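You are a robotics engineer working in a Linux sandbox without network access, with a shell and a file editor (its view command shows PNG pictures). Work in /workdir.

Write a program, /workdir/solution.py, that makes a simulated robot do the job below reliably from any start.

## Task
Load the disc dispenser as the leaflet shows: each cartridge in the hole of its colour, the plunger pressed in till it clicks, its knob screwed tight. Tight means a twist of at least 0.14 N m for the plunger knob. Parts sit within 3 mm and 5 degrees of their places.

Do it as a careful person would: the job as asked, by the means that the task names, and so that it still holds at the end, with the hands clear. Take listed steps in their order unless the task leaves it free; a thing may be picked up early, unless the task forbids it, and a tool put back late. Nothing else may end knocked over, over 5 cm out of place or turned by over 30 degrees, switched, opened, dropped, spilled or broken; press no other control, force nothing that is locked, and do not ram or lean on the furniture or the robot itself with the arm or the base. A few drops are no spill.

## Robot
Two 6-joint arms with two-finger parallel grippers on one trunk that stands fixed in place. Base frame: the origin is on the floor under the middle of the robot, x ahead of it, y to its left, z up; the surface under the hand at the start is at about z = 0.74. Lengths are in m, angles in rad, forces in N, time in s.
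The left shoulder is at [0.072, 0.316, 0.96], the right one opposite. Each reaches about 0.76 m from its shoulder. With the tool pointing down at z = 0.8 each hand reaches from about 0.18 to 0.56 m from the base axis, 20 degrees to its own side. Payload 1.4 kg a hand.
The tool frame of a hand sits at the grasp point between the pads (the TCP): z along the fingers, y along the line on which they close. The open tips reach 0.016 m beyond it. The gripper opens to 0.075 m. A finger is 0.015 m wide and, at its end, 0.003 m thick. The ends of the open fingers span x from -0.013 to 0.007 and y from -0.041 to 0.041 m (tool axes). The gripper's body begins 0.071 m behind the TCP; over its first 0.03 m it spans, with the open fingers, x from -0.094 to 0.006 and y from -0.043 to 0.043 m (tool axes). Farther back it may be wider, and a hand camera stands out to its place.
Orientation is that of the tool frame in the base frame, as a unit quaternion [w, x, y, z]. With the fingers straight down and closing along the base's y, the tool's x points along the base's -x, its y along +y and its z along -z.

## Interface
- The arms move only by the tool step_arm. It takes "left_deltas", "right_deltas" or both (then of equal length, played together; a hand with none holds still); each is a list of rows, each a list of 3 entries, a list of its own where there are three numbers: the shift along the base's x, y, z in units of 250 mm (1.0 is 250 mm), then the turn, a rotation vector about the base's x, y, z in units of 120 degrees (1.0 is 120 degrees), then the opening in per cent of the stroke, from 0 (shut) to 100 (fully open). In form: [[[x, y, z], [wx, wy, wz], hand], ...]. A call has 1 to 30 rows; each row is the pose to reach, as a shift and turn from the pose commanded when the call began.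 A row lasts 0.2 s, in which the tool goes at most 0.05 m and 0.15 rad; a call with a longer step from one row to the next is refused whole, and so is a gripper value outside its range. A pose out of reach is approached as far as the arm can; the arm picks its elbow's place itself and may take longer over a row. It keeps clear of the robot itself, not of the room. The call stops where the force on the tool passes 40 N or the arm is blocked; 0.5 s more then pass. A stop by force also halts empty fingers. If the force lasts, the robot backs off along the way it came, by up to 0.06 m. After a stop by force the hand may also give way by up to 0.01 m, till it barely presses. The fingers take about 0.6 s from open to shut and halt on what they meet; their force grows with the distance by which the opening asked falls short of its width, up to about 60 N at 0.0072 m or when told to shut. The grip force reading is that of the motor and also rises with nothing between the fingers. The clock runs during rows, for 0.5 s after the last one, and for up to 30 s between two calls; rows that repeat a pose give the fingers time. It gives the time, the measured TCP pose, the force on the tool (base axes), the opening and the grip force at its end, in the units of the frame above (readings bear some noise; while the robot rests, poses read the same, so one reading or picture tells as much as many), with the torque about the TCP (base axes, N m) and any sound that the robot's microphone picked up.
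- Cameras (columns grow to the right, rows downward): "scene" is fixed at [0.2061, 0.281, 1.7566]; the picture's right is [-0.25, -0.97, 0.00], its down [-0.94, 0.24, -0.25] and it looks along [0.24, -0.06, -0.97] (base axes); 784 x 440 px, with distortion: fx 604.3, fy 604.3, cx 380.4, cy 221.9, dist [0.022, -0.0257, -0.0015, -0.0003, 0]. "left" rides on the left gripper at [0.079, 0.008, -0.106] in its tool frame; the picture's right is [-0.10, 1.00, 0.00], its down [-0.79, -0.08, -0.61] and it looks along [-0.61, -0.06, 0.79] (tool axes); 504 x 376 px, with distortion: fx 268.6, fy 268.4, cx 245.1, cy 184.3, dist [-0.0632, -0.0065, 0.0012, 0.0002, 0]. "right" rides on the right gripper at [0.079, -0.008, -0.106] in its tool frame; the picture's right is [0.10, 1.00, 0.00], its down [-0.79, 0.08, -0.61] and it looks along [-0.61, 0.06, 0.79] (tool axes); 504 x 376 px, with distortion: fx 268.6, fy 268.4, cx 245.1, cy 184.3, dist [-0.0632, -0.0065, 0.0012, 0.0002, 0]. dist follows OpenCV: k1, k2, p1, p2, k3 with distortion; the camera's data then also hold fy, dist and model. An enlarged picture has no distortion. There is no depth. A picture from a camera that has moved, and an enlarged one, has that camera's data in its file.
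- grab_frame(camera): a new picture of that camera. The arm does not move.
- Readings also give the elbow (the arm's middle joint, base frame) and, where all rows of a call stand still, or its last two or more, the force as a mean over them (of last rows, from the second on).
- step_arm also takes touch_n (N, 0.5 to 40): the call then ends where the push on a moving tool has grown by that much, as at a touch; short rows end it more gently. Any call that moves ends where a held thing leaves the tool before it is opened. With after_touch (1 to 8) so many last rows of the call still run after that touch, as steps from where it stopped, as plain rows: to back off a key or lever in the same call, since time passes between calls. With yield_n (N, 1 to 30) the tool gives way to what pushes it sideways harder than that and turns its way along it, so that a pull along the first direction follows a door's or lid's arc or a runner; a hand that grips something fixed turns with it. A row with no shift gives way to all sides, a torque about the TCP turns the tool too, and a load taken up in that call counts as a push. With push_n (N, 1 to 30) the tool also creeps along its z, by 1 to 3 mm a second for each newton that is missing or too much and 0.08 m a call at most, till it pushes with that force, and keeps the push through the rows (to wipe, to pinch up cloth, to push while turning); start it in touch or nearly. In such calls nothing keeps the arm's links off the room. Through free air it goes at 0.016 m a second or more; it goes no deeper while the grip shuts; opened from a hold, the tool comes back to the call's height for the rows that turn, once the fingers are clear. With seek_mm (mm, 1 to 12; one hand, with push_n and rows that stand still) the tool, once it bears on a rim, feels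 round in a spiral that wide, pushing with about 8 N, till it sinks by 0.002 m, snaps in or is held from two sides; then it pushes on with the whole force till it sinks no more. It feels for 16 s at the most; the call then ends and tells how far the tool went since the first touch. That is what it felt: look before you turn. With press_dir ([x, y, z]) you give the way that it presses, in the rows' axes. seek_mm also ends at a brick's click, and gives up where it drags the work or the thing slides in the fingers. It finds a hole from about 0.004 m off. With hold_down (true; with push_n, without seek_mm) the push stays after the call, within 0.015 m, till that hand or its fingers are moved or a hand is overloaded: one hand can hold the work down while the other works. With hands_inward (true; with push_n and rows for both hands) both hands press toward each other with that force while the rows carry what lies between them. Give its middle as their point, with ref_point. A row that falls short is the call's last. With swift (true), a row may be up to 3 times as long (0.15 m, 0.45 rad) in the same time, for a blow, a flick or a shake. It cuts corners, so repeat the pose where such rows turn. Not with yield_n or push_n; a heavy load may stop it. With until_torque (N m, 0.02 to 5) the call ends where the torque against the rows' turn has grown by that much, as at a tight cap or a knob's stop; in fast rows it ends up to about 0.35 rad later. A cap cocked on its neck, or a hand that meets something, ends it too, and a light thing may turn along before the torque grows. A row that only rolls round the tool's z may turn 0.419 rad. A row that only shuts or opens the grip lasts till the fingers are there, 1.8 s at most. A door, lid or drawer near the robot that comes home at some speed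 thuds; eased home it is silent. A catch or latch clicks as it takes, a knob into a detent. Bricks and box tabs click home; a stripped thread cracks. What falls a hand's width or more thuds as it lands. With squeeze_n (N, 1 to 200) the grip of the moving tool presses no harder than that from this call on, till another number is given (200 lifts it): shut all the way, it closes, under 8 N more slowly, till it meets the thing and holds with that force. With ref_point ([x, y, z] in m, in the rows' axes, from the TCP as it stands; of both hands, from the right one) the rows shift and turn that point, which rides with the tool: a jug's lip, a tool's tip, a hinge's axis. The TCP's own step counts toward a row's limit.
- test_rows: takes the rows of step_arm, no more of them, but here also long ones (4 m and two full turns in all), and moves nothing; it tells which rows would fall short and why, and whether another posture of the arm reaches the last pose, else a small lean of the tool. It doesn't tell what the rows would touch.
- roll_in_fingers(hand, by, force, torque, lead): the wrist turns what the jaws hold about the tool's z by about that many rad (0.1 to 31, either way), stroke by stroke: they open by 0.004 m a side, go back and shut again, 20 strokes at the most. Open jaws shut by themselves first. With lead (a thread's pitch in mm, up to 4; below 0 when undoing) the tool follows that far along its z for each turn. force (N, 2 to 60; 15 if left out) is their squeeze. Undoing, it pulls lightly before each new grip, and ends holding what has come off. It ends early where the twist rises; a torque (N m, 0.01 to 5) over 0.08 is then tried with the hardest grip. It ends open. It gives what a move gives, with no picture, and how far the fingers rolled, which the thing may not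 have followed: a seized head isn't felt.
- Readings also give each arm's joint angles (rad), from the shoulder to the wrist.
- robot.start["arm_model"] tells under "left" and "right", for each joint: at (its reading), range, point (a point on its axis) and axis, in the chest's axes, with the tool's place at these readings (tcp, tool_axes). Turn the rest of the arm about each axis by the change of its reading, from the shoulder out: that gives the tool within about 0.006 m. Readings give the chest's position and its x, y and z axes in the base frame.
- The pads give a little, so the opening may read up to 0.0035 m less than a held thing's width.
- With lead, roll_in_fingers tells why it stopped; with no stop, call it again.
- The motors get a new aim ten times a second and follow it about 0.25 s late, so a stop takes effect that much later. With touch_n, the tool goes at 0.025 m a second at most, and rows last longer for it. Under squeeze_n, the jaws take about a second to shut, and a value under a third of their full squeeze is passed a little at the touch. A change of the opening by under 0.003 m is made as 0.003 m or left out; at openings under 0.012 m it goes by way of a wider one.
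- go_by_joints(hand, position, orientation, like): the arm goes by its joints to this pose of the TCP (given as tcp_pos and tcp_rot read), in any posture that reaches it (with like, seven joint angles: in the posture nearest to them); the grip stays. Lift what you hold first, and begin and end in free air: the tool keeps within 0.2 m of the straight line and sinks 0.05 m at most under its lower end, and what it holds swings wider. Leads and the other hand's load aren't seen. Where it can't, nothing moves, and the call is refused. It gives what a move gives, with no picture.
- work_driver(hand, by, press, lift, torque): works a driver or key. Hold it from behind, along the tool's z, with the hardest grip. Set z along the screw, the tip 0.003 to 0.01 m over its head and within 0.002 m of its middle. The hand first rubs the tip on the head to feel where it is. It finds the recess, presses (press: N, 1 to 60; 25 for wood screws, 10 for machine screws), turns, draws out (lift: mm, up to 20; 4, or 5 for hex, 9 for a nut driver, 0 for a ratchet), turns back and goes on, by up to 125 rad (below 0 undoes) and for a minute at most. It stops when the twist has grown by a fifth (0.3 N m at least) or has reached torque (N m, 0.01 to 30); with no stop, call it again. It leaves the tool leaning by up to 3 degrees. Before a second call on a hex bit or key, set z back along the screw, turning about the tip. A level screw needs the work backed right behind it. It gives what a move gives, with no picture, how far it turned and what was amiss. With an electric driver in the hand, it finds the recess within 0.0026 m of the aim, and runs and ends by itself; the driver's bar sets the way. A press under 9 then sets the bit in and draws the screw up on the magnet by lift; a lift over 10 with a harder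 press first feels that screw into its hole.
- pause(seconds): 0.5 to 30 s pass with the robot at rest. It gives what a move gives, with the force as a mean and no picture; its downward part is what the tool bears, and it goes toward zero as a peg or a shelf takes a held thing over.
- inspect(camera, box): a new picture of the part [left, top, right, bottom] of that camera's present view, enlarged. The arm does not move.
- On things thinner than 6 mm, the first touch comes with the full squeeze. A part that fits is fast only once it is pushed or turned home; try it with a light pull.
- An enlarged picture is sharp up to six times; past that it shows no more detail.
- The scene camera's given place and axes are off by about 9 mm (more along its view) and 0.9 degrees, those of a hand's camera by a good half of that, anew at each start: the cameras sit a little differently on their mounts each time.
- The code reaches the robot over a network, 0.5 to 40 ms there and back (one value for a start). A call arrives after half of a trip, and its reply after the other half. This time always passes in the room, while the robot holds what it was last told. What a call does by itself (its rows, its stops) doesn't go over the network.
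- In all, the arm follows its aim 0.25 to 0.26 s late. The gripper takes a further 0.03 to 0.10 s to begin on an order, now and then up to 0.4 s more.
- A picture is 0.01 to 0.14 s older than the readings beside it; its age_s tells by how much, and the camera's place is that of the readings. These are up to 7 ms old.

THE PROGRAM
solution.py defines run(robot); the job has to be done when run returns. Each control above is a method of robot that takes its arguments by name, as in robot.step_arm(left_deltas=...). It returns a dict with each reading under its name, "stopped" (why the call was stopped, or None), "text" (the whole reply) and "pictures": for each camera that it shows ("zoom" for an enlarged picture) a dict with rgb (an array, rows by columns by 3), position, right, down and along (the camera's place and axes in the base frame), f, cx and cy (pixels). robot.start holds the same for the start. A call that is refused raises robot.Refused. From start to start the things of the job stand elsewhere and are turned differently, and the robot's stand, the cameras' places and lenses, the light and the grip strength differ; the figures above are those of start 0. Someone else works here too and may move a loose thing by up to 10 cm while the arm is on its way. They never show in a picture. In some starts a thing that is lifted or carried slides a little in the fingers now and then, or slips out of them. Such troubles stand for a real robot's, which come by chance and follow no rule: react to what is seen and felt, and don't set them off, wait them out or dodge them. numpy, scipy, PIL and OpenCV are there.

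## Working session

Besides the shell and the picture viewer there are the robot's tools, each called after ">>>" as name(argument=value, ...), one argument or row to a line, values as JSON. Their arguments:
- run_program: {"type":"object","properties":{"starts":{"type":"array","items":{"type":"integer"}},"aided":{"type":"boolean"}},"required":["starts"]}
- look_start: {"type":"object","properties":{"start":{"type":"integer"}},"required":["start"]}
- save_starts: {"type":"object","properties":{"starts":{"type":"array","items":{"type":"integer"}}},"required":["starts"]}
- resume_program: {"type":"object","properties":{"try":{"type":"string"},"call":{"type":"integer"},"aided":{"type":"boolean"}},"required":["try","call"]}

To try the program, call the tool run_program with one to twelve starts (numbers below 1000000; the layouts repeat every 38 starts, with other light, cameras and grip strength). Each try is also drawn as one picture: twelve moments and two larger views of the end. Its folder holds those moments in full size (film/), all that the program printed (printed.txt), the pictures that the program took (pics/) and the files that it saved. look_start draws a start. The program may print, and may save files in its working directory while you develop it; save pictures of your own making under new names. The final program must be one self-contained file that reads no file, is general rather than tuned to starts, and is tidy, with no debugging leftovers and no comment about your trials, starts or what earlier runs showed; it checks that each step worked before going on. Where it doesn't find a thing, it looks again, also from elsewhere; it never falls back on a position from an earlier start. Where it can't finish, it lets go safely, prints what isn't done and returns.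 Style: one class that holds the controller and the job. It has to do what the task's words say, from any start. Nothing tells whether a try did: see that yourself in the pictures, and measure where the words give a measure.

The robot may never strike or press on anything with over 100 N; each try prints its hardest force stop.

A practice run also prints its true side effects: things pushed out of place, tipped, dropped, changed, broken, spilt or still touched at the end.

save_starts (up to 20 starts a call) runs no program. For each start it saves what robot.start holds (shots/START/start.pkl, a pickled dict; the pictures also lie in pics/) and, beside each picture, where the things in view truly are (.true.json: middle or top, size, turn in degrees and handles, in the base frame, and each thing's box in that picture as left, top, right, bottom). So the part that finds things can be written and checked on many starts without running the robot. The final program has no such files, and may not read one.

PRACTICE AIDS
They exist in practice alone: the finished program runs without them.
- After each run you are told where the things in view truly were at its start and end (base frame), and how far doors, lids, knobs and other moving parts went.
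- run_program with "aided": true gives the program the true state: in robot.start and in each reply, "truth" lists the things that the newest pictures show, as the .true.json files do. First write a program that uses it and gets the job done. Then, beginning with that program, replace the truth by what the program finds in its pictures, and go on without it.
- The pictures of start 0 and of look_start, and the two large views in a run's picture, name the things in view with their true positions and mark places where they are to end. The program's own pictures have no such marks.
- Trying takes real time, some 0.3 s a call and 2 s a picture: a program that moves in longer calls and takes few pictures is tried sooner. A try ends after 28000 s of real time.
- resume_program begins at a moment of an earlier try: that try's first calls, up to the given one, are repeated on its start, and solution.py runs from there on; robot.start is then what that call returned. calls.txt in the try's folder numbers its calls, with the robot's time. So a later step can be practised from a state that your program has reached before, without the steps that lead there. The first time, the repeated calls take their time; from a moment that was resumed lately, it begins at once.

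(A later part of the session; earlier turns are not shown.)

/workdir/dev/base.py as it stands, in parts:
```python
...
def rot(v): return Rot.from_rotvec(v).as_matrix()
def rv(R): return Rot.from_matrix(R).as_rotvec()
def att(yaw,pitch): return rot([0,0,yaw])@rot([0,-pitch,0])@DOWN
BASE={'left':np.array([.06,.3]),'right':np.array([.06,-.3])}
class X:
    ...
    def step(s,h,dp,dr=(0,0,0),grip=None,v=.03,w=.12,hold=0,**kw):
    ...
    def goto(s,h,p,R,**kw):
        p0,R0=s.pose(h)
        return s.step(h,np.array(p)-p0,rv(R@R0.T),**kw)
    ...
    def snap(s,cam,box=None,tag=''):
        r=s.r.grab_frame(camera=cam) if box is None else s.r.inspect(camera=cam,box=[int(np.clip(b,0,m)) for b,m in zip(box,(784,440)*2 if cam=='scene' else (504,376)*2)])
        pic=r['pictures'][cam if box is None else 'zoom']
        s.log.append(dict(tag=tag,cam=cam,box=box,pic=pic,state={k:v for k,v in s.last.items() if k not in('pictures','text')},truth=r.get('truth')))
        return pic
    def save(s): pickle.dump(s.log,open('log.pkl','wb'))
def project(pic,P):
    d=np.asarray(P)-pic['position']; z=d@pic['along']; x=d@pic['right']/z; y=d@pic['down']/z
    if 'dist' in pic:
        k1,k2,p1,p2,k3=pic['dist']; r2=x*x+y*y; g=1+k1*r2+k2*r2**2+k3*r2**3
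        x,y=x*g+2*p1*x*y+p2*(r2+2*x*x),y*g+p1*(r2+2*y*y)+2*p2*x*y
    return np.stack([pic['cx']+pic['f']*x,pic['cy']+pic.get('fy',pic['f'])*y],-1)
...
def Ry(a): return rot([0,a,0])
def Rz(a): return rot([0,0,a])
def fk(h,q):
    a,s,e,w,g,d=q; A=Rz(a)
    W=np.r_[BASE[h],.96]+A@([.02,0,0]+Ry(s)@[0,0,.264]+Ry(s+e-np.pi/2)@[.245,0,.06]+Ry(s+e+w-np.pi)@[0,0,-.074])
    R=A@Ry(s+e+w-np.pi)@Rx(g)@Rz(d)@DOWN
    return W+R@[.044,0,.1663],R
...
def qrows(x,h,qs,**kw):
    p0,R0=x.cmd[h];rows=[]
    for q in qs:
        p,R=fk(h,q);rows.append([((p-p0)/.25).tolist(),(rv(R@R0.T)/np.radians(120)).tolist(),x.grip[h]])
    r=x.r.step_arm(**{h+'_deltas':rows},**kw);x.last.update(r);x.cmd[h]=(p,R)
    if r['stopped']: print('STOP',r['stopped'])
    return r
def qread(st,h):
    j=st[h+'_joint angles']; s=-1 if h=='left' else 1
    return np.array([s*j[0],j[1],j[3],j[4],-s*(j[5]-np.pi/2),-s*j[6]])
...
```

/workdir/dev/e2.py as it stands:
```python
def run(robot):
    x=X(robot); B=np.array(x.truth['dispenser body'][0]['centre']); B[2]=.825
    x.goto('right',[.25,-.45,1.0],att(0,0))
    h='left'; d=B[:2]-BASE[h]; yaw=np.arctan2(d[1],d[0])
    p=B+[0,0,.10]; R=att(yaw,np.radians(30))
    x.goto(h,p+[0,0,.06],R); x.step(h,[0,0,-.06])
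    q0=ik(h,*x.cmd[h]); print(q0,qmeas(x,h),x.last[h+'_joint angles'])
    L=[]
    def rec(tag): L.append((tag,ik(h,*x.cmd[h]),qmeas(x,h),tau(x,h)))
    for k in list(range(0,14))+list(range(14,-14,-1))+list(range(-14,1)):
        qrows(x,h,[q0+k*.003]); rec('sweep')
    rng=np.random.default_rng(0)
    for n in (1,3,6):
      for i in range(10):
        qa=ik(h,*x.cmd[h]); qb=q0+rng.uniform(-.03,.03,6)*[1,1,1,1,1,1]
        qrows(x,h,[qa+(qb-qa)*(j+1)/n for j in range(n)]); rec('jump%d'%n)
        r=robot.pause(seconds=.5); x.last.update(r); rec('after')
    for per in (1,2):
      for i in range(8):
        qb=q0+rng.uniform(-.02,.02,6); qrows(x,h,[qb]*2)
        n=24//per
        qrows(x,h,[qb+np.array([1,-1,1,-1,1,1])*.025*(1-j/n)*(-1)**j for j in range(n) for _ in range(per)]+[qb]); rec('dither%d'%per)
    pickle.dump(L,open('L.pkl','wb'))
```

View /workdir/v/a.png

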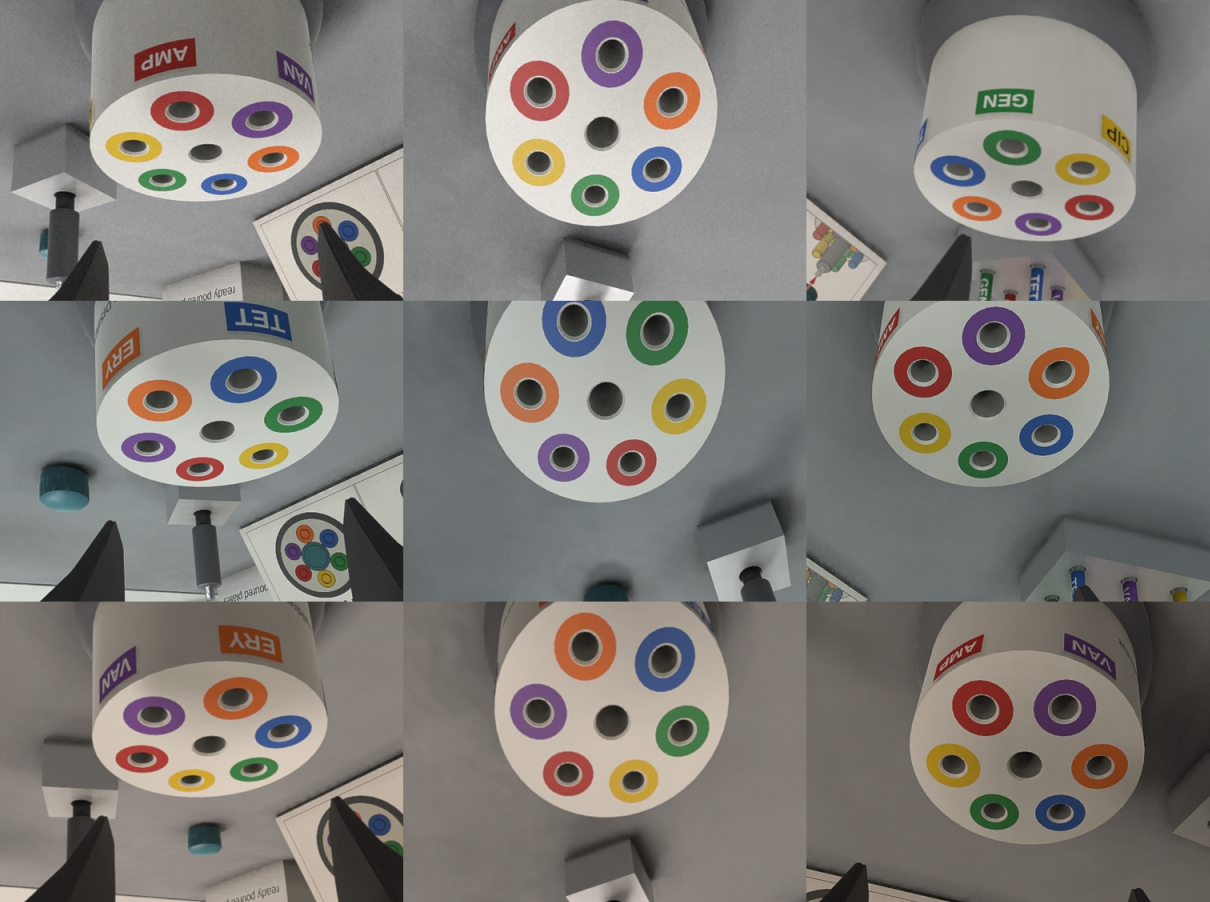

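```bash
cd /workdir; cat > dev/vis0.py <<'E'
from base import *
HUES={'red':0,'orange':21,'yellow':47,'green':135,'teal':189,'blue':219,'purple':276}
RING=['red','yellow','green','blue','orange','purple']
def prep(pic):
    im=cv2.GaussianBlur(pic['rgb'].astype(np.float32),(0,0),.7)
    px=im[::4,::4].reshape(-1,3); g=px[(px.min(1)>.8*px.max(1))&(px.min(1)>50)&(px.max(1)<250)]
    im*=1/np.median(g/g.mean(1,keepdims=True),0)
    pic['im']=im; pic['label']=classify(im); return pic
def classify(im):
    hsv=cv2.cvtColor(np.ascontiguousarray(im,np.float32),cv2.COLOR_RGB2HSV)
    d=np.abs((hsv[...,:1]-np.array(list(HUES.values()),np.float32)+180)%360-180)
    return np.where((hsv[...,1]>.27)&(hsv[...,1]*hsv[...,2]>16)&(d.min(-1)<25),d.argmin(-1),-1)
def sample(im,uv): return cv2.remap(im,uv[...,0].astype(np.float32),uv[...,1].astype(np.float32),cv2.INTER_LINEAR,borderValue=(np.nan,)*3)
def find_edges(pic,uv,n,reach,col):
    w=3; t=np.arange(-reach-w-1,reach+w+2)
    prof=sample(pic['im'],uv[:,None]+t[:,None]*n[:,None])
    sm=(prof[:,:-2]+prof[:,1:-1]+prof[:,2:])/3
    a,b=np.nan_to_num(sm[:,:-2*w]),np.nan_to_num(sm[:,2*w:])
    ok=(classify(a)==col[:,None])&(classify(b)==-1)&(b.mean(-1)>a.mean(-1))
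    g=np.nan_to_num(np.linalg.norm(prof[:,w+2:-w]-prof[:,w:-w-2],axis=-1))*ok
    k=g.argmax(1);i=np.arange(len(k))
    A,B=a[i,k],b[i,k]; win=prof[i[:,None],k[:,None]+1+np.arange(2*w+1)]
    al=((win-B[:,None])*(A-B)[:,None]).sum(-1)/(((A-B)**2).sum(-1)[:,None]+1e-6)
    off=k-reach+al.sum(1)-w-.5
    return off,(g[i,k]>10)&np.isfinite(off)
def ringmodel(Rp,r):
    a=np.linspace(0,2*np.pi,40,endpoint=False);N=np.c_[np.cos(a),np.sin(a),0*a]
    X=np.vstack([Rp*np.array([np.cos(k*np.pi/3),np.sin(k*np.pi/3),0])+r*N for k in range(6)])
    return X,np.tile(N,(6,1)),np.repeat([list(HUES).index(c) for c in RING],40)
def fit_body(pic,p,R,Rp=.034,r=.013):
    for reach in(14,8,4,3):
        X,N,col=ringmodel(Rp,r); W=p+X@R.T; uv=project(pic,W)
        tg=project(pic,W+1e-4*np.cross([0,0,1],N)@R.T)-uv; out=project(pic,W+1e-4*N@R.T)-uv
        n=tg[:,::-1]*[1,-1]; n/=np.linalg.norm(n,axis=1,keepdims=True); n*=np.sign((n*out).sum(1))[:,None]
        off,ok=find_edges(pic,uv,n,reach,col)
        if ok.sum()<30: return None
        J=[((project(pic,W+1e-5*e)-uv)*n).sum(1)/1e-5 for e in np.eye(3)]+[((project(pic,W+1e-5*np.cross(e,W-p))-uv)*n).sum(1)/1e-5 for e in np.eye(3)]+[(out*n).sum(1)/1e-4]
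        J=np.array(J).T[ok];y=off[ok];wt=np.ones(len(y))
        for _ in range(5):
            d=np.linalg.lstsq(J*wt[:,None],y*wt,rcond=None)[0];res=y-J@d;wt=1/np.sqrt(1+(res/(2*np.median(abs(res))+.05))**2)
        p=p+d[:3];R=rot(d[3:6])@R;r+=d[6]
    return p,R,r,ok.sum(),np.median(abs(res))
def init_body(pic,near,rad=.06,px=.002):
    n=int((rad+.05)/px);g=np.arange(-n,n+1)*px
    P=np.stack(np.broadcast_arrays(near[0]+g[None],near[1]+g[:,None],.825),-1)
    uv=project(pic,P).astype(np.float32);lab=cv2.remap(pic['label'].astype(np.float32),uv[...,0],uv[...,1],cv2.INTER_NEAREST,borderValue=-1)
    k=np.arange(-7,8)*px;rr=np.hypot(k,k[:,None]);ker=((rr<.013)&(rr>.007)).astype(np.float32);ker/=ker.sum()
    resp=[cv2.filter2D((lab==list(HUES).index(c)).astype(np.float32),-1,ker) for c in RING];best=(0,)
    for yaw in np.radians(np.arange(0,360,5)):
        s=sum(np.roll(resp[j],(-int(round(.034/px*np.sin(yaw+j*np.pi/3))),-int(round(.034/px*np.cos(yaw+j*np.pi/3)))),(0,1)) for j in range(6))
        i=np.unravel_index(s.argmax(),s.shape)
        if s[i]>best[0]:best=(s[i],P[i],yaw)
    return best
E
cat > dev/a3.py <<'E'
import sys; sys.path.insert(0,'dev')
from vis0 import *
out={}
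for s in (2,3,33):
    L=pickle.load(open(f'runs/008_start{s}/log.pkl','rb'));T=pickle.load(open(f'runs/008_start{s}/truth.pkl','rb'))['dispenser body'][0]
    B=np.r_[T['centre'][:2],.825];RB=Rz(np.radians(T['yaw']+30));out[s]=[]
    for e in L:
        pic=prep(e['pic']);sc,p,yaw=init_body(pic,B);f=fit_body(pic,p,Rz(yaw));h=e['cam']
        if f is None: print('fail');continue
        p,R,r,n,res=f;dR=RB@R.T;ct=B+dR@(pic['position']-p)
        st=e['state'];tcp=np.array(st[h+'_tcp_pos']);tt=B+dR@(tcp-p)
        out[s].append(dict(h=h,q=qread(st,h),dR=dR,p=p,cam=pic['position'],Rc=np.array([pic[k] for k in('right','down','along')]).T,B=B,tcp=tcp,tag=e['tag'],F=st[h+'_wrist_force']))
        if s==2: print(h[0],e['tag'][0],'%.1f r%.2f n%d %.2f'%(sc,r*1000,n,res),qread(st,h).round(2),np.degrees(rv(dR)).round(1),((ct-pic['position'])*1000).round(1),((tt-tcp)*1000).round(1))
pickle.dump(out,open('dev/a3.pkl','wb'))
E
python3 dev/a3.py | awk 'NR<=22 || (NR>32 && NR<=48)'
```

```text
l b 3.5 r12.68 n240 0.05 [-0.57  0.35  1.85  0.32 -0.16 -0.18] [-0.6 -1.4  1.9] [-13.6   2.7   2.1] [-9.4  5.1  5.2]
l b 3.8 r12.69 n240 0.05 [-0.66  0.51  1.42  0.88  0.23  0.57] [-1.  -2.2  1.8] [-14.1  -5.3   1.3] [-11.2  -2.8   6. ]
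l b 4.2 r12.71 n240 0.06 [-0.56  0.63  0.97  1.41  0.09  0.53] [-0.3 -2.5  1.6] [-15.5  -6.    3.5] [-11.3  -3.6   7.8]
l u 4.2 r12.70 n240 0.06 [-0.56  0.64  0.9   1.46  0.09  0.53] [-0.3 -2.6  1.7] [-15.5  -6.    4.1] [-11.2  -3.7   8.6]
l b 4.0 r12.69 n240 0.06 [-0.87  0.56  1.2   1.14  0.24  0.72] [-1.  -2.1  1.5] [-18.5  -9.2   0.1] [-15.3  -7.5   4.5]
l b 3.5 r12.68 n240 0.05 [-0.88  0.15  1.87  0.53  0.35  0.5 ] [-1.5 -1.7  1.7] [-17.9  -5.4   0.9] [-15.6  -2.7   5.7]
l b 3.9 r12.71 n240 0.06 [-0.75  0.45  1.27  1.03  0.06  0.13] [-0.8 -2.   1.7] [-18.   -3.9   3.4] [-13.6  -2.1   7.5]
l u 4.1 r12.71 n240 0.06 [-0.75  0.45  1.22  1.07  0.06  0.13] [-0.9 -2.   1.7] [-17.9  -4.2   3.5] [-13.5  -2.6   7.8]
l b 3.1 r12.67 n240 0.05 [-0.68  0.36  1.85  0.43  0.24  0.39] [-1.1 -1.9  1.4] [-15.9  -4.1   0.2] [-13.6  -2.2   4.8]
l b 4.3 r12.72 n240 0.05 [-0.58  0.68  0.91  1.3  -0.27 -0.83] [ 0.1 -1.9  1.7] [-11.    3.4   7.3] [-5.3  3.8  7.4]
l b 4.3 r12.70 n240 0.05 [-0.37  0.62  1.41  0.97 -0.61 -1.26] [ 1.  -1.4  1.4] [-5.4  8.3  4.7] [-1.2  8.5  2. ]
l u 4.3 r12.70 n240 0.05 [-0.37  0.61  1.41  0.98 -0.61 -1.26] [ 1.  -1.5  1.3] [-5.2  8.2  4.1] [-1.2  8.4  1.3]
l b 4.3 r12.71 n240 0.06 [-0.64  0.67  0.81  1.36  0.12  0.32] [-0.7 -2.1  1.8] [-15.1  -4.4   4.4] [-11.2  -2.    8.8]
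l b 3.6 r12.68 n240 0.05 [-0.76  0.27  1.83  0.46  0.2   0.29] [-1.2 -1.6  1.8] [-15.9  -3.2   1.1] [-13.1  -0.4   5.4]
l b 4.4 r12.72 n240 0.05 [-0.48  0.55  1.1   1.1  -0.23 -0.55] [-0.  -1.8  1.7] [-12.2   3.1   7. ] [-7.1  4.7  8.6]
l u 4.4 r12.72 n240 0.05 [-0.48  0.56  1.03  1.15 -0.24 -0.56] [-0.1 -1.8  1.7] [-12.1   2.9   6.9] [-6.9  4.4  8.7]
l b 3.9 r12.70 n240 0.06 [-0.67  0.5   1.32  0.95  0.23  0.6 ] [-0.9 -2.2  1.7] [-14.   -6.2   2.3] [-11.3  -3.7   7. ]
l b 4.2 r12.72 n240 0.06 [-0.56  0.48  1.41  1.06 -0.28 -1.05] [ 0.3 -2.   1.6] [-9.5  5.6  7.3] [-3.9  5.7  6.4]
l b 3.9 r12.69 n240 0.06 [-0.63  0.67  1.21  1.12  0.22  1.08] [-0.6 -2.5  1.8] [-11.3  -8.4   1.2] [-8.9 -6.3  5.1]
l u 4.2 r12.69 n240 0.05 [-0.63  0.67  1.17  1.15  0.22  1.08] [-0.8 -2.6  1.7] [-11.2  -8.7   1.4] [-8.6 -6.7  5.4]
l b 3.5 r12.68 n240 0.05 [-0.45  0.14  2.09  0.2  -0.28 -0.31] [-0.5 -1.2  1.6] [-13.9   3.9   3.4] [-10.5   6.    6. ]
l b 4.3 r12.72 n240 0.06 [-0.68  0.64  0.84  1.4  -0.12 -0.4 ] [-0.4 -1.9  1.9] [-14.4   1.8   6. ] [-8.5  2.7  8.1]
r b 4.6 r12.62 n240 0.06 [0.52 0.04 2.12 0.29 0.06 0.06] [ 0.7  1.1 -3.8] [-19.8 -10.5   3.1] [-15.3 -16.9   2. ]
r b 3.5 r12.62 n240 0.06 [ 0.87  0.5   1.6   0.73 -0.66 -1.1 ] [ 0.7 -2.  -3.3] [-14.2   5.5  -3.1] [-15.4  -1.3   0.7]
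r b 4.8 r12.64 n240 0.05 [0.49 0.35 1.54 0.82 0.45 0.8 ] [-1.3  1.7 -3.7] [-12.2 -17.1   7.8] [ -5.5 -19.3   4.5]
r u 4.9 r12.64 n240 0.04 [0.49 0.35 1.49 0.86 0.46 0.81] [-1.2  1.7 -3.7] [-11.6 -16.8   7.8] [ -4.8 -19.    4.6]
r b 4.3 r12.65 n240 0.05 [ 0.73  0.58  1.25  0.97 -0.2  -0.56] [-0.3 -0.6 -4.1] [-17.3   1.3   4.9] [-15.   -7.1   5.9]
r b 4.3 r12.65 n240 0.04 [ 0.66  0.57  1.33  0.88 -0.12 -0.26] [-0.5 -0.3 -3.9] [-18.7  -1.1   5.6] [-15.3  -8.9   5.7]
r b 4.3 r12.66 n240 0.05 [ 0.67  0.57  1.28  0.91 -0.2  -0.5 ] [-0.2 -0.5 -4. ] [-17.1   0.7   4.4] [-15.   -7.6   5.3]
r u 4.2 r12.66 n240 0.05 [ 0.67  0.57  1.24  0.95 -0.2  -0.5 ] [-0.1 -0.6 -4. ] [-17.3   1.1   4.7] [-15.2  -7.1   5.7]
r b 4.9 r12.62 n240 0.04 [0.44 0.29 1.72 0.79 0.47 0.92] [-1.4  1.7 -3.7] [-11.4 -18.5   7.5] [ -4.9 -20.6   4. ]
r b 4.0 r12.64 n240 0.04 [ 0.79  0.42  1.53  0.87 -0.35 -0.83] [-0.  -1.2 -3.9] [-17.4   3.3   2.2] [-16.6  -4.8   4.6]
r b 4.3 r12.65 n240 0.04 [0.58 0.54 1.18 1.07 0.02 0.12] [-0.7 -0.  -4.1] [-18.   -6.2   9.9] [-12.6 -13.1   9. ]
r u 4.3 r12.65 n240 0.05 [0.58 0.54 1.12 1.12 0.02 0.12] [-0.6 -0.  -4.1] [-18.   -6.2  10.2] [-12.7 -13.    9.4]
r b 4.5 r12.63 n240 0.06 [ 0.78  0.36  1.86  0.35 -0.37 -0.51] [ 0.6 -0.3 -3.6] [-18.1  -2.   -1.1] [-16.3  -9.4  -0. ]
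r b 4.3 r12.66 n240 0.05 [ 0.67  0.94  0.67  1.24 -0.02 -0.06] [-1.  -0.4 -4.1] [-16.9  -2.7   8.4] [-11.8 -10.1   7.8]
r b 4.6 r12.64 n240 0.05 [ 0.7   0.34  1.72  0.63 -0.13 -0.27] [-0.2 -0.  -4. ] [-19.   -4.9   4.3] [-15.4 -12.6   4.2]
r u 4.5 r12.64 n240 0.05 [ 0.7   0.34  1.72  0.64 -0.13 -0.27] [-0.2 -0.  -4. ] [-19.3  -4.6   4. ] [-15.7 -12.3   3.9]
```

```bash
cd /workdir; cat > dev/a3b.py <<'E'
import sys; sys.path.insert(0,'dev')
from base import *
from scipy.optimize import least_squares
out=pickle.load(open('dev/a3.pkl','rb'))
def grav(h,q):
    a,s,e,w,g,d=q;A=Rz(a);S=np.r_[BASE[h],.96]+A@[.02,0,0];E=S+A@Ry(s)@[0,0,.264];P=E+A@Ry(s+e-np.pi/2)@[.245,0,.06]
    p,R=fk(h,q);c=p+R@[-.04,0,-.13];u=A@[1,0,0];W=p-R@[.044,0,.1663]
    t=lambda o,ms:sum(m*9.81*((x-o)@u) for m,x in ms)
    ms=[(1.,(S+E)/2),(1.,(E+P)/2),(.4,P),(1.,c)]
    return np.array([0,t(S,ms),t(E,ms[1:]),t(P,ms[3:]),np.cross(c-W,[0,0,-9.81])@(A@Ry(s+e+w-np.pi)@[1,0,0]),0])
for mode in('off','off+flex','off+flex+scale','off+flex+scale+gain'):
  print(mode)
  for s,L in out.items():
    for h in('left','right'):
        D=[d for d in L if d['h']==h]
        for d in D: d['g']=grav(h,d['q']); d['fk']=fk(h,d['q'])
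        def res(x):
            r=[]
            for d in D:
                q=d['q']+x[:6]+(np.r_[0,x[12:16],0]*d['g'] if 'flex' in mode else 0)+(x[18:24]*d['q'] if 'gain' in mode else 0)
                p0,R0=d['fk'];p,R=fk(h,q)
                c=p+R@(R0.T@(d['cam']-p0)+x[6:9]);dR=R@rot(x[9:12])@R0.T
                Bp=c+dR@(d['p']-d['cam'])*(1+(x[16] if 'scale' in mode else 0))
                r.append(np.r_[(Bp-d['B'])*1000,np.degrees(rv(Rz(x[17])@dR@d['dR'].T))*3])
            return np.r_[np.ravel(r),x[:6]/.1,x[6:9]/.01,x[9:12]/.02,x[12:16]/.02,x[16]/.05,x[17]/.005,x[18:24]/.02]
        x=least_squares(res,np.zeros(24)).x;r=res(x)[:len(D)*6].reshape(-1,6)
        print(s,h[0],'rms',r[:,:3].std(0).round(2),(r[:,3:].std(0)/3).round(2),'q',np.degrees(x[:6]).round(1),'cam',(x[6:9]*1000).round(1),np.degrees(x[9:12]).round(1),'flex',(x[12:16]*1000).round(1),'sc %.3f'%x[16],x[18:24].round(3) if 'gain' in mode else '')
E
python3 dev/a3b.py
```

```text
off
2 l rms [1.92 2.24 3.05] [0.28 0.3  0.16] q [-1.  -1.5  2.  -2.2  1.2  1.5] cam [ 8.7  0.1 -7.1] [-0.1 -0.1 -0.2] flex [0. 0. 0. 0.] sc 0.000 
2 r rms [0.89 1.15 1.43] [0.18 0.12 0.21] q [ 0.1 -0.3  1.  -0.1 -1.6 -3.9] cam [ 10.2  -1.9 -13.8] [ 0.5 -0.2  0.1] flex [0. 0. 0. 0.] sc 0.000 
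3 l rms [1.26 1.54 1.76] [0.14 0.11 0.16] q [-1.1 -1.3  1.7 -2.3  0.7 -2.2] cam [-1.  -5.9 -6.4] [0.  0.  0.3] flex [-0.  0.  0.  0.] sc 0.000 
3 r rms [13.19  7.62  8.02] [0.97 0.93 1.17] q [-0.2 -5.3 -3.2  3.3  1.6  0.1] cam [21.5  6.7 35.8] [ 0.8 -0.1  0. ] flex [-0.  0.  0.  0.] sc 0.000 
33 l rms [1.03 1.23 1.67] [0.11 0.13 0.17] q [-0.1 -0.3  0.9 -0.9 -0.1 -2.1] cam [ -0.3  -3.7 -11.8] [ 0.3 -0.3  0.3] flex [0. 0. 0. 0.] sc 0.000 
33 r rms [0.83 0.96 1.58] [0.1  0.15 0.18] q [ 0.3  0.7 -0.4  1.5 -1.9  0.9] cam [-1.8  6.4 -4.7] [ 0.7  0.4 -0.1] flex [0. 0. 0. 0.] sc 0.000 
off+flex
2 l rms [1.88 2.03 2.59] [0.32 0.31 0.15] q [-0.9 -2.9  6.9 -2.6  1.1  1.6] cam [ 7.8 -0.3 -6.7] [-0.2 -0.1 -0.2] flex [  1.9 -15.    5.8  42.2] sc 0.000 
2 r rms [0.87 1.18 1.38] [0.16 0.12 0.21] q [ 0.2 -0.5  2.3 -0.2 -1.6 -3.9] cam [ 10.4  -1.9 -13.3] [ 0.4 -0.1  0.1] flex [ 0.4 -4.6  7.9 -9.2] sc -0.000 
3 l rms [1.26 1.52 1.34] [0.18 0.12 0.16] q [-1.  -2.6  3.  -2.3  0.6 -2.2] cam [-1.1 -6.  -5. ] [-0.  -0.   0.3] flex [ 2.  -4.   9.7 27.3] sc 0.000 
3 r rms [13.01  7.31  7.71] [0.84 0.89 1.14] q [-0.2 -6.2 -8.1  5.6  1.6 -0. ] cam [24.9  6.8 52.5] [ 0.8 -1.1  0. ] flex [  1.1   6.1  93.3 173.4] sc 0.000 
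33 l rms [1.02 1.22 1.58] [0.11 0.1  0.16] q [-0.1 -0.5  2.9 -0.8 -0.2 -2.1] cam [ -0.3  -3.9 -10.5] [ 0.2 -0.5  0.3] flex [ 0.2 -7.6 10.5 33.9] sc 0.000 
33 r rms [0.84 0.96 1.2 ] [0.13 0.11 0.17] q [ 0.3  1.5  1.7  1.7 -1.9  0.7] cam [-1.1  6.2 -4.4] [ 0.7  0.3 -0.1] flex [-1.2 -9.   9.9 -0.2] sc 0.000 
off+flex+scale
2 l rms [1.69 1.66 1.79] [0.31 0.3  0.15] q [-0.9 -3.2  5.1 -2.6  1.1  1.5] cam [ 4.7 -0.7  4.3] [-0.2 -0.1 -0.2] flex [ 2.8 -9.8 14.5 33.9] sc -0.044 
2 r rms [0.67 0.99 0.82] [0.15 0.09 0.21] q [ 0.3 -0.4  1.  -0.  -1.7 -3.9] cam [ 8.4 -2.3 -5.5] [ 0.4 -0.1  0.2] flex [ 0.6 -1.6 12.4 -7.6] sc -0.031 
3 l rms [0.88 1.17 0.67] [0.17 0.12 0.16] q [-1.  -2.6  1.7 -2.4  0.6 -2.2] cam [-3.1 -6.1  2.2] [-0.  -0.   0.3] flex [ 2.5 -0.2 12.5 22.1] sc -0.033 
3 r rms [12.12  7.45  5.72] [0.84 0.91 1.14] q [  0.   -6.9 -13.3   5.3   1.2   0. ] cam [16.5  5.3 88.3] [ 0.5 -0.7  0.2] flex [  2.3  22.8 121.5 123.8] sc -0.149 
33 l rms [0.78 1.11 0.63] [0.09 0.11 0.17] q [-0.1 -0.4  0.9 -0.8 -0.2 -2.2] cam [-2.5 -3.8 -3.8] [ 0.3 -0.4  0.3] flex [ 0.3 -0.7  7.5 20.6] sc -0.032 
33 r rms [0.71 0.82 0.73] [0.13 0.1  0.17] q [ 0.4  1.7  0.   1.9 -1.9  0.8] cam [-3.1  5.9  1.3] [ 0.7  0.2 -0.1] flex [-1.2 -4.   8.1  7.5] sc -0.026 
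off+flex+scale+gain
2 l rms [1.68 1.58 1.79] [0.28 0.25 0.15] q [-0.9 -3.2  6.4 -0.6  1.1  1.6] cam [ 4.6 -0.8  7.7] [-0.2 -0.3 -0.2] flex [  4.  -11.9   4.8   9.2] sc -0.051 [-0.001 -0.019 -0.015 -0.023 -0.016  0.001]
2 r rms [0.64 0.87 0.72] [0.14 0.08 0.21] q [ 0.9 -1.4 -0.   0.4 -1.8 -4. ] cam [ 9.3 -2.7 -4.9] [ 0.4 -0.2  0.2] flex [ 3.8 -2.7  9.  -1.6] sc -0.032 [-0.014 -0.01   0.008  0.002 -0.004 -0.002]
3 l rms [0.91 1.12 0.63] [0.14 0.09 0.17] q [-0.9 -2.   2.5 -1.4  0.6 -2.2] cam [-3.4 -6.2  3.8] [-0.  -0.1  0.3] flex [1.1 0.2 6.2 4.7] sc -0.038 [ 0.002 -0.001 -0.011 -0.013 -0.008  0.002]
3 r rms [8.94 4.74 4.78] [1.08 1.34 1.63] q [10.6 25.4 12.5  3.4  1.4  0.7] cam [-16.4   5.4  73.1] [ 0.3 -2.9  0.2] flex [-57.4  50.8  25.4  48.1] sc -0.385 [-0.283  0.045 -0.296 -0.183 -0.121 -0.033]
33 l rms [0.79 1.08 0.61] [0.08 0.08 0.16] q [-0.3 -1.   0.3 -0.3 -0.2 -2.1] cam [-2.  -4.  -2.7] [ 0.2 -0.5  0.3] flex [ 2.  -0.6  7.5  5.7] sc -0.030 [-0.005 -0.005  0.003 -0.002 -0.013 -0.   ]
33 r rms [0.7  0.7  0.58] [0.11 0.1  0.16] q [ 0.7  0.7 -3.1  2.3 -2.   0.7] cam [-1.5  5.6  1.5] [ 0.7  0.1 -0.1] flex [ 1.2 -0.4  2.2  0.6] sc -0.019 [-0.008  0.004  0.017  0.006 -0.008  0.001]
```

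```bash
cd /workdir; sed -i 's/def rec(tag): L.append((tag,ik(h,\*x.cmd\[h\]),qmeas(x,h),tau(x,h)))/def rec(tag): L.append((tag,ik(h,*x.cmd[h]),qread(x.last,h),x.pose(h)[0]))/' dev/e2.py; python3 - <<'E'
s=open('/workdir/dev/e2.py').read()
i=s.index('    rng=np')
s=s[:i]+'''    rng=np.random.default_rng(0)
    lag=np.array([6,23,14,12,11,12])/1000
    for n,size in ((1,.004),(3,.004),(3,.012),(3,.04),(8,.04)):
      for i in range(14):
        qa=qread(x.last,h); e=rng.uniform(-size,size,6)-(qa-q0)*.2; sg=np.sign(e)
        qrows(x,h,[qa+sg*lag+e*(j+1)/n for j in range(n)]); rec('jump%d_%d'%(n,size*1000)); L[-1]+=(e,qa)
        if i%4==0: r=robot.pause(seconds=1); x.last.update(r); rec('after')
    pickle.dump(L,open('L.pkl','wb'))
'''
open('/workdir/dev/e2.py','w').write(s)
E
cat dev/base.py dev/e2.py > solution.py
```

```text
(no output)
```

>>> run_program(
  starts=[2,29],
  aided=true,
)

```text
start 2: the program ran to its end; ended at 167 s after 150 calls; force stops 0; side effects: none; picture: runs/009_start2/film.png
truly, at the start (base frame, m): dispenser body middle [0.453, 0.01, 0.782], turned 117.0 degrees; disc cartridge middle [0.531, 0.251, 0.787], turned -80.0 degrees; disc cartridge middle [0.479, 0.288, 0.787], turned -80.0 degrees; disc cartridge middle [0.538, 0.207, 0.787], turned -80.0 degrees; disc cartridge middle [0.494, 0.199, 0.787], turned -80.0 degrees; disc cartridge middle [0.523, 0.295, 0.787], turned -80.0 degrees; disc cartridge middle [0.486, 0.243, 0.787], turned -80.0 degrees; dispenser plunger middle [0.455, -0.159, 0.803], turned -111.0 degrees; plunger knob middle [0.52, -0.341, 0.755], turned 140.0 degrees; plunger block middle [0.455, -0.159, 0.76], turned -111.0 degrees; cartridge block middle [0.509, 0.247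, 0.757], turned -80.0 degrees
truly, at the end (base frame, m): dispenser body middle [0.453, 0.01, 0.782], turned 117.0 degrees; disc cartridge middle [0.531, 0.251, 0.787], turned -80.0 degrees; disc cartridge middle [0.479, 0.288, 0.787], turned -80.0 degrees; disc cartridge middle [0.538, 0.207, 0.787], turned -80.0 degrees; disc cartridge middle [0.494, 0.199, 0.787], turned -80.0 degrees; disc cartridge middle [0.523, 0.295, 0.787], turned -80.0 degrees; disc cartridge middle [0.486, 0.243, 0.787], turned -80.0 degrees; dispenser plunger middle [0.455, -0.159, 0.803], turned -111.0 degrees; plunger knob middle [0.52, -0.341, 0.755], turned 140.0 degrees; plunger block middle [0.455, -0.159, 0.76], turned -111.0 degrees; cartridge block middle [0.509, 0.247, 0.757], turned -80.0 degrees; leaflet middle [0.764, 0.043, 0.873], turned -85.0 degrees
[-0.6358  0.542   1.3924  0.6836  0.      0.    ] [-0.6307  0.5225  1.3904  0.7251 -0.013  -0.0022] [0.63, 0.522, 0.0, 1.393, 0.723, 1.559, -0.003]

start 29: the program crashed; ended at 6 s after 3 calls; force stops 0; side effects: none; picture: runs/009_start29/film.png
truly, at the start (base frame, m): dispenser body middle [0.577, -0.018, 0.782], turned 16.0 degrees; disc cartridge middle [0.585, 0.241, 0.787], turned -105.0 degrees; disc cartridge middle [0.553, 0.296, 0.787], turned -105.0 degrees; disc cartridge middle [0.574, 0.197, 0.787], turned -105.0 degrees; disc cartridge middle [0.53, 0.209, 0.787], turned -105.0 degrees; disc cartridge middle [0.597, 0.284, 0.787], turned -105.0 degrees; disc cartridge middle [0.542, 0.252, 0.787], turned -105.0 degrees; dispenser plunger middle [0.456, -0.128, 0.803], turned -86.0 degrees; plunger knob middle [0.451, -0.281, 0.755], turned -56.0 degrees; plunger block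 middle [0.456, -0.128, 0.76], turned -86.0 degrees; cartridge block middle [0.564, 0.246, 0.757], turned -105.0 degrees
truly, at the end (base frame, m): dispenser body middle [0.577, -0.018, 0.782], turned 16.0 degrees; disc cartridge middle [0.585, 0.241, 0.787], turned -105.0 degrees; disc cartridge middle [0.553, 0.296, 0.787], turned -105.0 degrees; disc cartridge middle [0.574, 0.197, 0.787], turned -105.0 degrees; disc cartridge middle [0.53, 0.209, 0.787], turned -105.0 degrees; disc cartridge middle [0.597, 0.284, 0.787], turned -105.0 degrees; disc cartridge middle [0.542, 0.252, 0.787], turned -105.0 degrees; dispenser plunger middle [0.456, -0.128, 0.803], turned -86.0 degrees; plunger knob middle [0.451, -0.281, 0.755], turned -56.0 degrees; cartridge block middle [0.564, 0.246, 0.757], turned -105.0 degrees; plunger block middle [0.456, -0.128, 0.76], turned -86.0 degrees; leaflet middle [0.805, 0.085, 0.873], turned -79.0 degrees
None [-0.4839  0.8616  0.878   1.1251  0.0073  0.111 ] [0.483, 0.86, 0.0, 0.878, 1.124, 1.58, 0.112]
Traceback (most recent call last):
  File "solution.py", line 97, in run
    qrows(x,h,[q0+k*.003]); rec('sweep')
               ~~^~~~~~~
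TypeError: unsupported operand type(s) for +: 'NoneType' and 'float'
```

```bash
cd /workdir; python3 - <<'E'
import pickle,numpy as np
np.set_printoptions(linewidth=200)
I=lambda a:np.round(a*1000).astype(int)
LL=[pickle.load(open(f'runs/009_start{s}/L.pkl','rb')) for s in(2,29)]
for k in list(range(6,15))+list(range(26,43)):
    print(*[str(I(L[k][1]-L[k][2])) for L in LL])
for L in LL:
  for tag in ('jump1_4','jump3_4','jump3_12','jump3_40','jump8_40'):
    D=np.array([(l[1]-l[2])*np.sign(l[4]) for l in L if l[0]==tag])*1000
    print(tag,D.mean(0).round(1),D.std(0).round(1))
  print([I(l[2]-L[i-1][2]).tolist() for i,l in enumerate(L) if l[0]=='after'][::3])
E
```

```text
Traceback (most recent call last):
  File "<stdin>", line 4, in <module>
FileNotFoundError: [Errno 2] No such file or directory: 'runs/009_start29/L.pkl'
```

```bash
cd /workdir; python3 - <<'E'
import pickle,numpy as np
np.set_printoptions(linewidth=200)
I=lambda a:np.round(a*1000).astype(int)
LL=[pickle.load(open(f'runs/009_start{s}/L.pkl','rb')) for s in(2,)]
L=LL[0]
for k in range(0,29):
    print(I(L[k][1]-L[k][2]),'    ',I(L[k+28][1]-L[k+28][2]))
for L in LL:
  for tag in ('jump1_4','jump3_4','jump3_12','jump3_40','jump8_40'):
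    D=np.array([(l[1]-l[2])*np.sign(l[4]) for l in L if l[0]==tag])*1000
    print(tag,D.mean(0).round(1),D.std(0).round(1))
  print([I(l[2]-L[i-1][2]).tolist() for i,l in enumerate(L) if l[0]=='after'][::3])
  for l in L:
    if l[0]=='jump3_12': print(I(l[4]),I(l[2]-l[5]))
E
```

```text
[ -6  20  -1 -11  12   3]      [ -8 -18  -8 -11 -12 -12]
[-3 23 -1 -4 14  6]      [ -7 -21 -11 -10 -13 -12]
[ 0 26  0 -1 10  9]      [ -7 -24 -14 -10 -11  -9]
[ 1 20  3  2  9 11]      [-10 -26 -17  -9  -9  -9]
[ 3 23  6  5 10 14]      [ -9 -27 -20 -12  -7 -14]
[ 4 26  0  8 13 10]      [ -7 -26 -21  -8 -10 -10]
[ 7 21  5 11  8 13]      [ -5 -24 -22  -8 -11 -13]
[ 5 22  8 14  9 12]      [ -8 -27 -20 -11  -9 -14]
[ 6 20  9 15 12 14]      [ -6 -28 -18 -14 -12 -15]
[ 7 17 14  9 10 11]      [ -5 -30 -17 -15 -11 -11]
[ 7 19 17  9 13 14]      [ -6 -27 -13 -18 -11  -9]
[ 6 18 15  7 11 10]      [ -6 -27 -16 -16 -10 -10]
[ 6 19 14  8 12 12]      [ -5 -26 -18 -17 -13 -12]
[ 3 21 10  9 15 13]      [ -7 -29 -12 -20 -11 -15]
[ 5 22 13 12 16 12]      [ -6 -31 -13 -18 -12 -12]
[ 3 17  9 11 11  8]      [ -3 -24 -10  -8  -4  -8]
[ 0 14  7  6  8  5]      [ -2 -19  -7  -5  -1  -5]
[-3 11  4  3  5  2]      [ -1 -18  -4  -2   2  -2]
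[-2 10  0  2  4  0]      [  1 -15  -1   1   5   1]
[-5  7 -3 -1  1 -3]      [  4 -12   2   4   6   4]
[-8  4 -5 -4  0 -6]      [ 7 -9  5  7  9  7]
[-6  1 -8 -7 -5 -9]      [ 6 -6  8 10 11 10]
[ -5  -2 -11 -10  -8 -12]      [ 7 -3  4 13  8 12]
[ -7  -5 -14 -13  -7 -13]      [ 5  0  7 15 11 13]
[ -4  -8 -17 -14 -12 -12]      [ 6  3 10 14 13 14]
[ -6  -9 -20  -9 -13 -12]      [ 8  4 13 14 12 14]
[ -9 -12 -19 -12  -8 -11]      [ 6  7 12 13 12 11]
[ -6 -15 -20  -8  -9 -11]      [ 7 10 14 11  8 13]
[ -8 -18  -8 -11 -12 -12]      [ 5 13 10 14 11 14]
jump1_4 [ 4.1 23.  14.7 11.   9.6 12.4] [2.2 1.6 3.3 3.  1.7 2.4]
jump3_4 [ 4.4 22.9 14.5 11.2  9.8 10.5] [1.6 3.6 3.7 1.7 2.4 1.3]
jump3_12 [ 5.8 23.  14.5 12.5 10.9 10.5] [1.9 5.1 3.4 5.1 2.3 2.3]
jump3_40 [ 6.3 23.2 14.5 14.  12.3 13. ] [1.5 4.  4.  4.8 1.9 2.4]
jump8_40 [ 6.3 23.3 13.  12.4 11.4 11.6] [2.4 6.1 4.6 6.3 2.1 2.2]
[[6, 0, 0, 0, -1, 3], [0, 0, 0, 0, 0, 0], [0, -2, 0, 0, 0, 0], [0, 0, 2, 0, 0, 0], [0, 0, 0, -2, 2, -2], [0, -2, 0, 6, 0, 0], [0, 1, -3, 0, 1, 0]]
[ 9 -4 -6 12 -3 -8] [ 7 -5  0  2 -6 -7]
[ 7  5  2 10 12  7] [ 6  7  0 13 11  9]
[  6 -10 -10   0   5  -8] [  7  -5 -12   7   2 -11]
[-7  7  2 -3 -8  2] [-7 12  0  0 -7  7]
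[ -2 -15  12  -3 -11   7] [-4 -7  9 -4 -7 11]
[  9  -2  -6 -12   7  -9] [  9   2  -4  -7   5 -11]
[ -2  -2  10 -13   1   6] [-5 -2  7 -5  3  7]
[-11  -7 -13   4  -9  -4] [ -9  -2 -14   9 -12  -7]
[ 8 -4 11  3 13 -9] [  9  -7  18   3  11 -12]
[-13 -13   6  -2   0  -5] [-11  -8   5  -2  -4  -3]
[ 3 -5  1 -6  1 10] [7 0 0 0 2 8]
[-12   1 -11   3   0  14] [-10   8 -16  10   2  12]
[-8  9  6 -7  7  2] [-7 18  7 -7  7  6]
[  5   4 -13   3  -4  -6] [  7   8 -10   4  -5  -8]
```

```bash
cd /workdir; cat > dev/e4.py <<'E'
def run(robot):
    x=X(robot)
    x.goto('right',[.3,-.42,1.0],att(0,0)); x.goto('left',[.3,.42,1.0],att(0,0))
    for h in('left','right'):
        for g in (100,40,18,0):
            x.step(h,[0,0,0],grip=g,hold=4); print(h,g,x.last[h+'_width'],x.last[h+'_finger_force'])
            x.snap(h,[140,130,350,288],'fing%d'%g)
        x.step(h,[0,0,0],grip=100,hold=4)
    # the hands look at each other
    x.goto('left',[.33,.20,1.0],att(-np.pi/2,np.radians(45)))
    for yaw,g in((0,100),(0,18),(np.pi/2-.5,100),(np.pi/2-.5,18)):
        x.goto('right',[.33,-.14,.93],att(yaw,0),grip=g,hold=4); x.snap('left',[90,20,410,300],'other')
    x.save()
E
cat dev/base.py dev/e4.py > solution.py
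```

```text
(no output)
```

>>> run_program(
  starts=[33],
)

```text
start 33: the program ran to its end; ended at 35 s after 29 calls; force stops 0; side effects: none; picture: runs/010_start33/film.png
truly, at the start (base frame, m): dispenser body middle [0.431, 0.005, 0.782], turned -162.0 degrees; disc cartridge middle [0.482, 0.187, 0.787], turned -98.0 degrees; disc cartridge middle [0.443, 0.237, 0.787], turned -98.0 degrees; disc cartridge middle [0.476, 0.142, 0.787], turned -98.0 degrees; disc cartridge middle [0.431, 0.148, 0.787], turned -98.0 degrees; disc cartridge middle [0.488, 0.231, 0.787], turned -98.0 degrees; disc cartridge middle [0.437, 0.192, 0.787], turned -98.0 degrees; dispenser plunger middle [0.432, -0.171, 0.803], turned -70.0 degrees; plunger knob middle [0.612, -0.255, 0.755], turned -44.0 degrees; plunger block middle [0.432, -0.171, 0.76], turned -70.0 degrees; cartridge block middle [0.46, 0.189, 0.757], turned -98.0 degrees
truly, at the end (base frame, m): dispenser body middle [0.431, 0.005, 0.782], turned -162.0 degrees; disc cartridge middle [0.482, 0.187, 0.787], turned -98.0 degrees; disc cartridge middle [0.443, 0.237, 0.787], turned -98.0 degrees; disc cartridge middle [0.476, 0.142, 0.787], turned -98.0 degrees; disc cartridge middle [0.431, 0.148, 0.787], turned -98.0 degrees; disc cartridge middle [0.488, 0.231, 0.787], turned -98.0 degrees; disc cartridge middle [0.437, 0.192, 0.787], turned -98.0 degrees; dispenser plunger middle [0.432, -0.171, 0.803], turned -70.0 degrees; plunger knob middle [0.612, -0.255, 0.755], turned -44.0 degrees; plunger block middle [0.432, -0.171, 0.76], turned -70.0 degrees; cartridge block middle [0.46, 0.189, 0.757], turned -98.0 degrees
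left 100 0.075 0.0
left 40 0.0308 0.1
left 18 0.0138 0.0
left 0 0.0 42.8
right 100 0.075 0.0
right 40 0.0303 0.1
right 18 0.0133 0.0
right 0 0.0 40.3
```

```bash
cd /workdir; python3 - <<'E'
import pickle,numpy as np,cv2
L=pickle.load(open('runs/010_start33/log.pkl','rb'))
g=lambda e:(255*(e['pic']['rgb'][:,:,::-1]/255.)**.6).astype(np.uint8)
cv2.imwrite('v/a.png',np.vstack([np.hstack([g(L[i]) for i in r]) for r in((0,1,3),(8,9,11))]))
E
```

```text
(no output)
```

View /workdir/v/a.png

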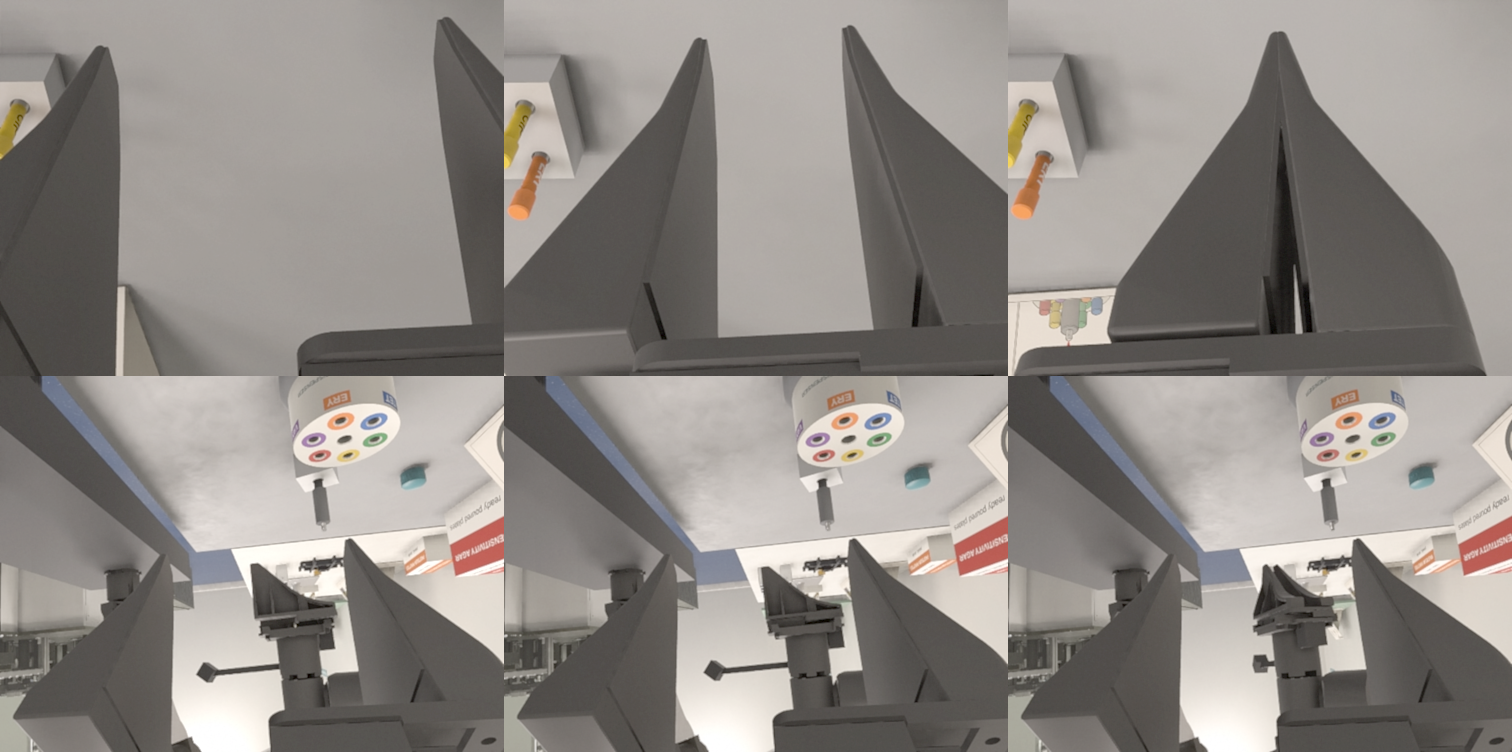

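```bash
cd /workdir; cat > dev/tips.py <<'E'
import sys; sys.path.insert(0,'dev')
from base import *
O={'left':[],'right':[]};M={'left':[],'right':[]}
for s in range(38):
    d=pickle.load(open(f'shots/{s}/start.pkl','rb'))
    for h in O:
        pic=d['pictures'][h];p,R=fk(h,qread(d,h));Rc=np.array([pic[k] for k in('right','down','along')]).T
        M[h].append(np.r_[R.T@(pic['position']-p)*1000,np.degrees(rv(R.T@Rc)),(p-d[h+'_tcp_pos'])*1000])
        g=cv2.resize(pic['rgb'].astype(np.float32).mean(2),None,fx=4,fy=4,interpolation=cv2.INTER_CUBIC)
        t=[]
        for sg in(-1,1):
            u,v=(project(pic,p+R@[.005,sg*.039,.016])*4).astype(int);w=g[v-70:v+90,u-70:u+70]
            dark=np.percentile(g[v+150:v+200,u-100:u+100],15);bg=np.median(w[:30])
            n,lab=cv2.connectedComponents((w<(dark*1.3+bg)/2).astype(np.uint8))
            c=np.bincount(lab[-1],minlength=2)[1:].argmax()+1;ys,xs=np.nonzero(lab==c)
            t+=[(u-70+xs[ys<ys.min()+3].mean()-1.5)/4,(v-70+ys.min()-1.5)/4] if len(ys) and ys.min()>0 else [np.nan]*2
        O[h].append(t)
for h in O:
    a=np.array(O[h]);print(h,np.nanmean(a,0),np.nanstd(a,0),np.isnan(a).any(1).sum());print(np.mean(M[h],0),np.std(M[h],0))
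    print(np.c_[a,np.hypot(*(a[:,2:]-a[:,:2]).T),np.array(M[h])[:,:6]][:8].round(1))
E
python3 dev/tips.py
```

```text
left [170.7775 161.     317.0837 149.5312] [8.0894 7.0832 7.9546 7.2672] 8
[  79.507     7.8087 -107.0079  -28.4594  -31.3809   91.7563   -0.0227   -0.059    -0.0307] [0.2608 0.2063 0.1965 0.0843 0.0941 0.0692 0.2197 0.2669 0.2362]
[[ 175.8  172.1  311.4  160.9  136.1   78.9    7.8 -106.7  -28.5  -31.1   91.8]
 [ 165.8  159.1    nan    nan    nan   79.4    7.8 -106.9  -28.4  -31.5   91.8]
 [ 173.   163.6    nan    nan    nan   79.5    7.9 -107.1  -28.5  -31.3   91.9]
 [ 180.   150.9  330.8  136.6  151.5   79.9    7.7 -106.9  -28.5  -31.3   91.8]
 [ 165.9  159.9  316.3  147.6  150.9   79.8    7.9 -107.1  -28.5  -31.3   91.8]
 [ 155.8  159.9  303.9  147.1  148.6   79.2    7.9 -106.8  -28.6  -31.3   91.8]
 [ 176.6  150.4  316.8  137.4  140.7   80.     7.8 -107.   -28.5  -31.4   91.6]
 [ 173.1  157.6    nan    nan    nan   79.9    7.6 -106.9  -28.4  -31.3   91.7]]
right [170.6403 147.375  317.824  158.8403] [6.572  5.1576 6.8902 6.4251] 4
[  79.3547   -7.8077 -106.7721  -30.5662  -27.7328   81.093    -0.064    -0.009    -0.0249] [0.9728 0.8472 0.1832 0.0876 0.0783 0.0683 0.2305 0.1804 0.2445]
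[[ 167.6  150.4  317.6  163.1  150.5   79.9   -6.9 -106.3  -30.5  -27.6   81.1]
 [ 166.4  151.9  309.5  165.4  143.7   79.7   -6.6 -106.7  -30.5  -27.7   81. ]
 [ 182.9  151.9  330.1  158.4  147.3   78.9   -9.2 -106.9  -30.7  -27.8   81.2]
 [ 179.9  143.6  322.9  155.1  143.5   80.1   -6.9 -106.8  -30.6  -27.7   81.1]
 [ 170.9  154.6  310.4  166.1  140.    78.4   -7.1 -107.   -30.4  -27.8   81.1]
 [ 175.9  151.9  314.8  164.6  139.4   78.4   -8.1 -106.7  -30.7  -27.8   81.2]
 [ 177.2  142.1  312.2  150.1  135.3   80.    -6.7 -106.9  -30.7  -27.8   81.1]
 [ 159.9  141.9  305.1  153.6  145.7   80.5   -6.8 -106.6  -30.5  -27.6   81. ]]
```

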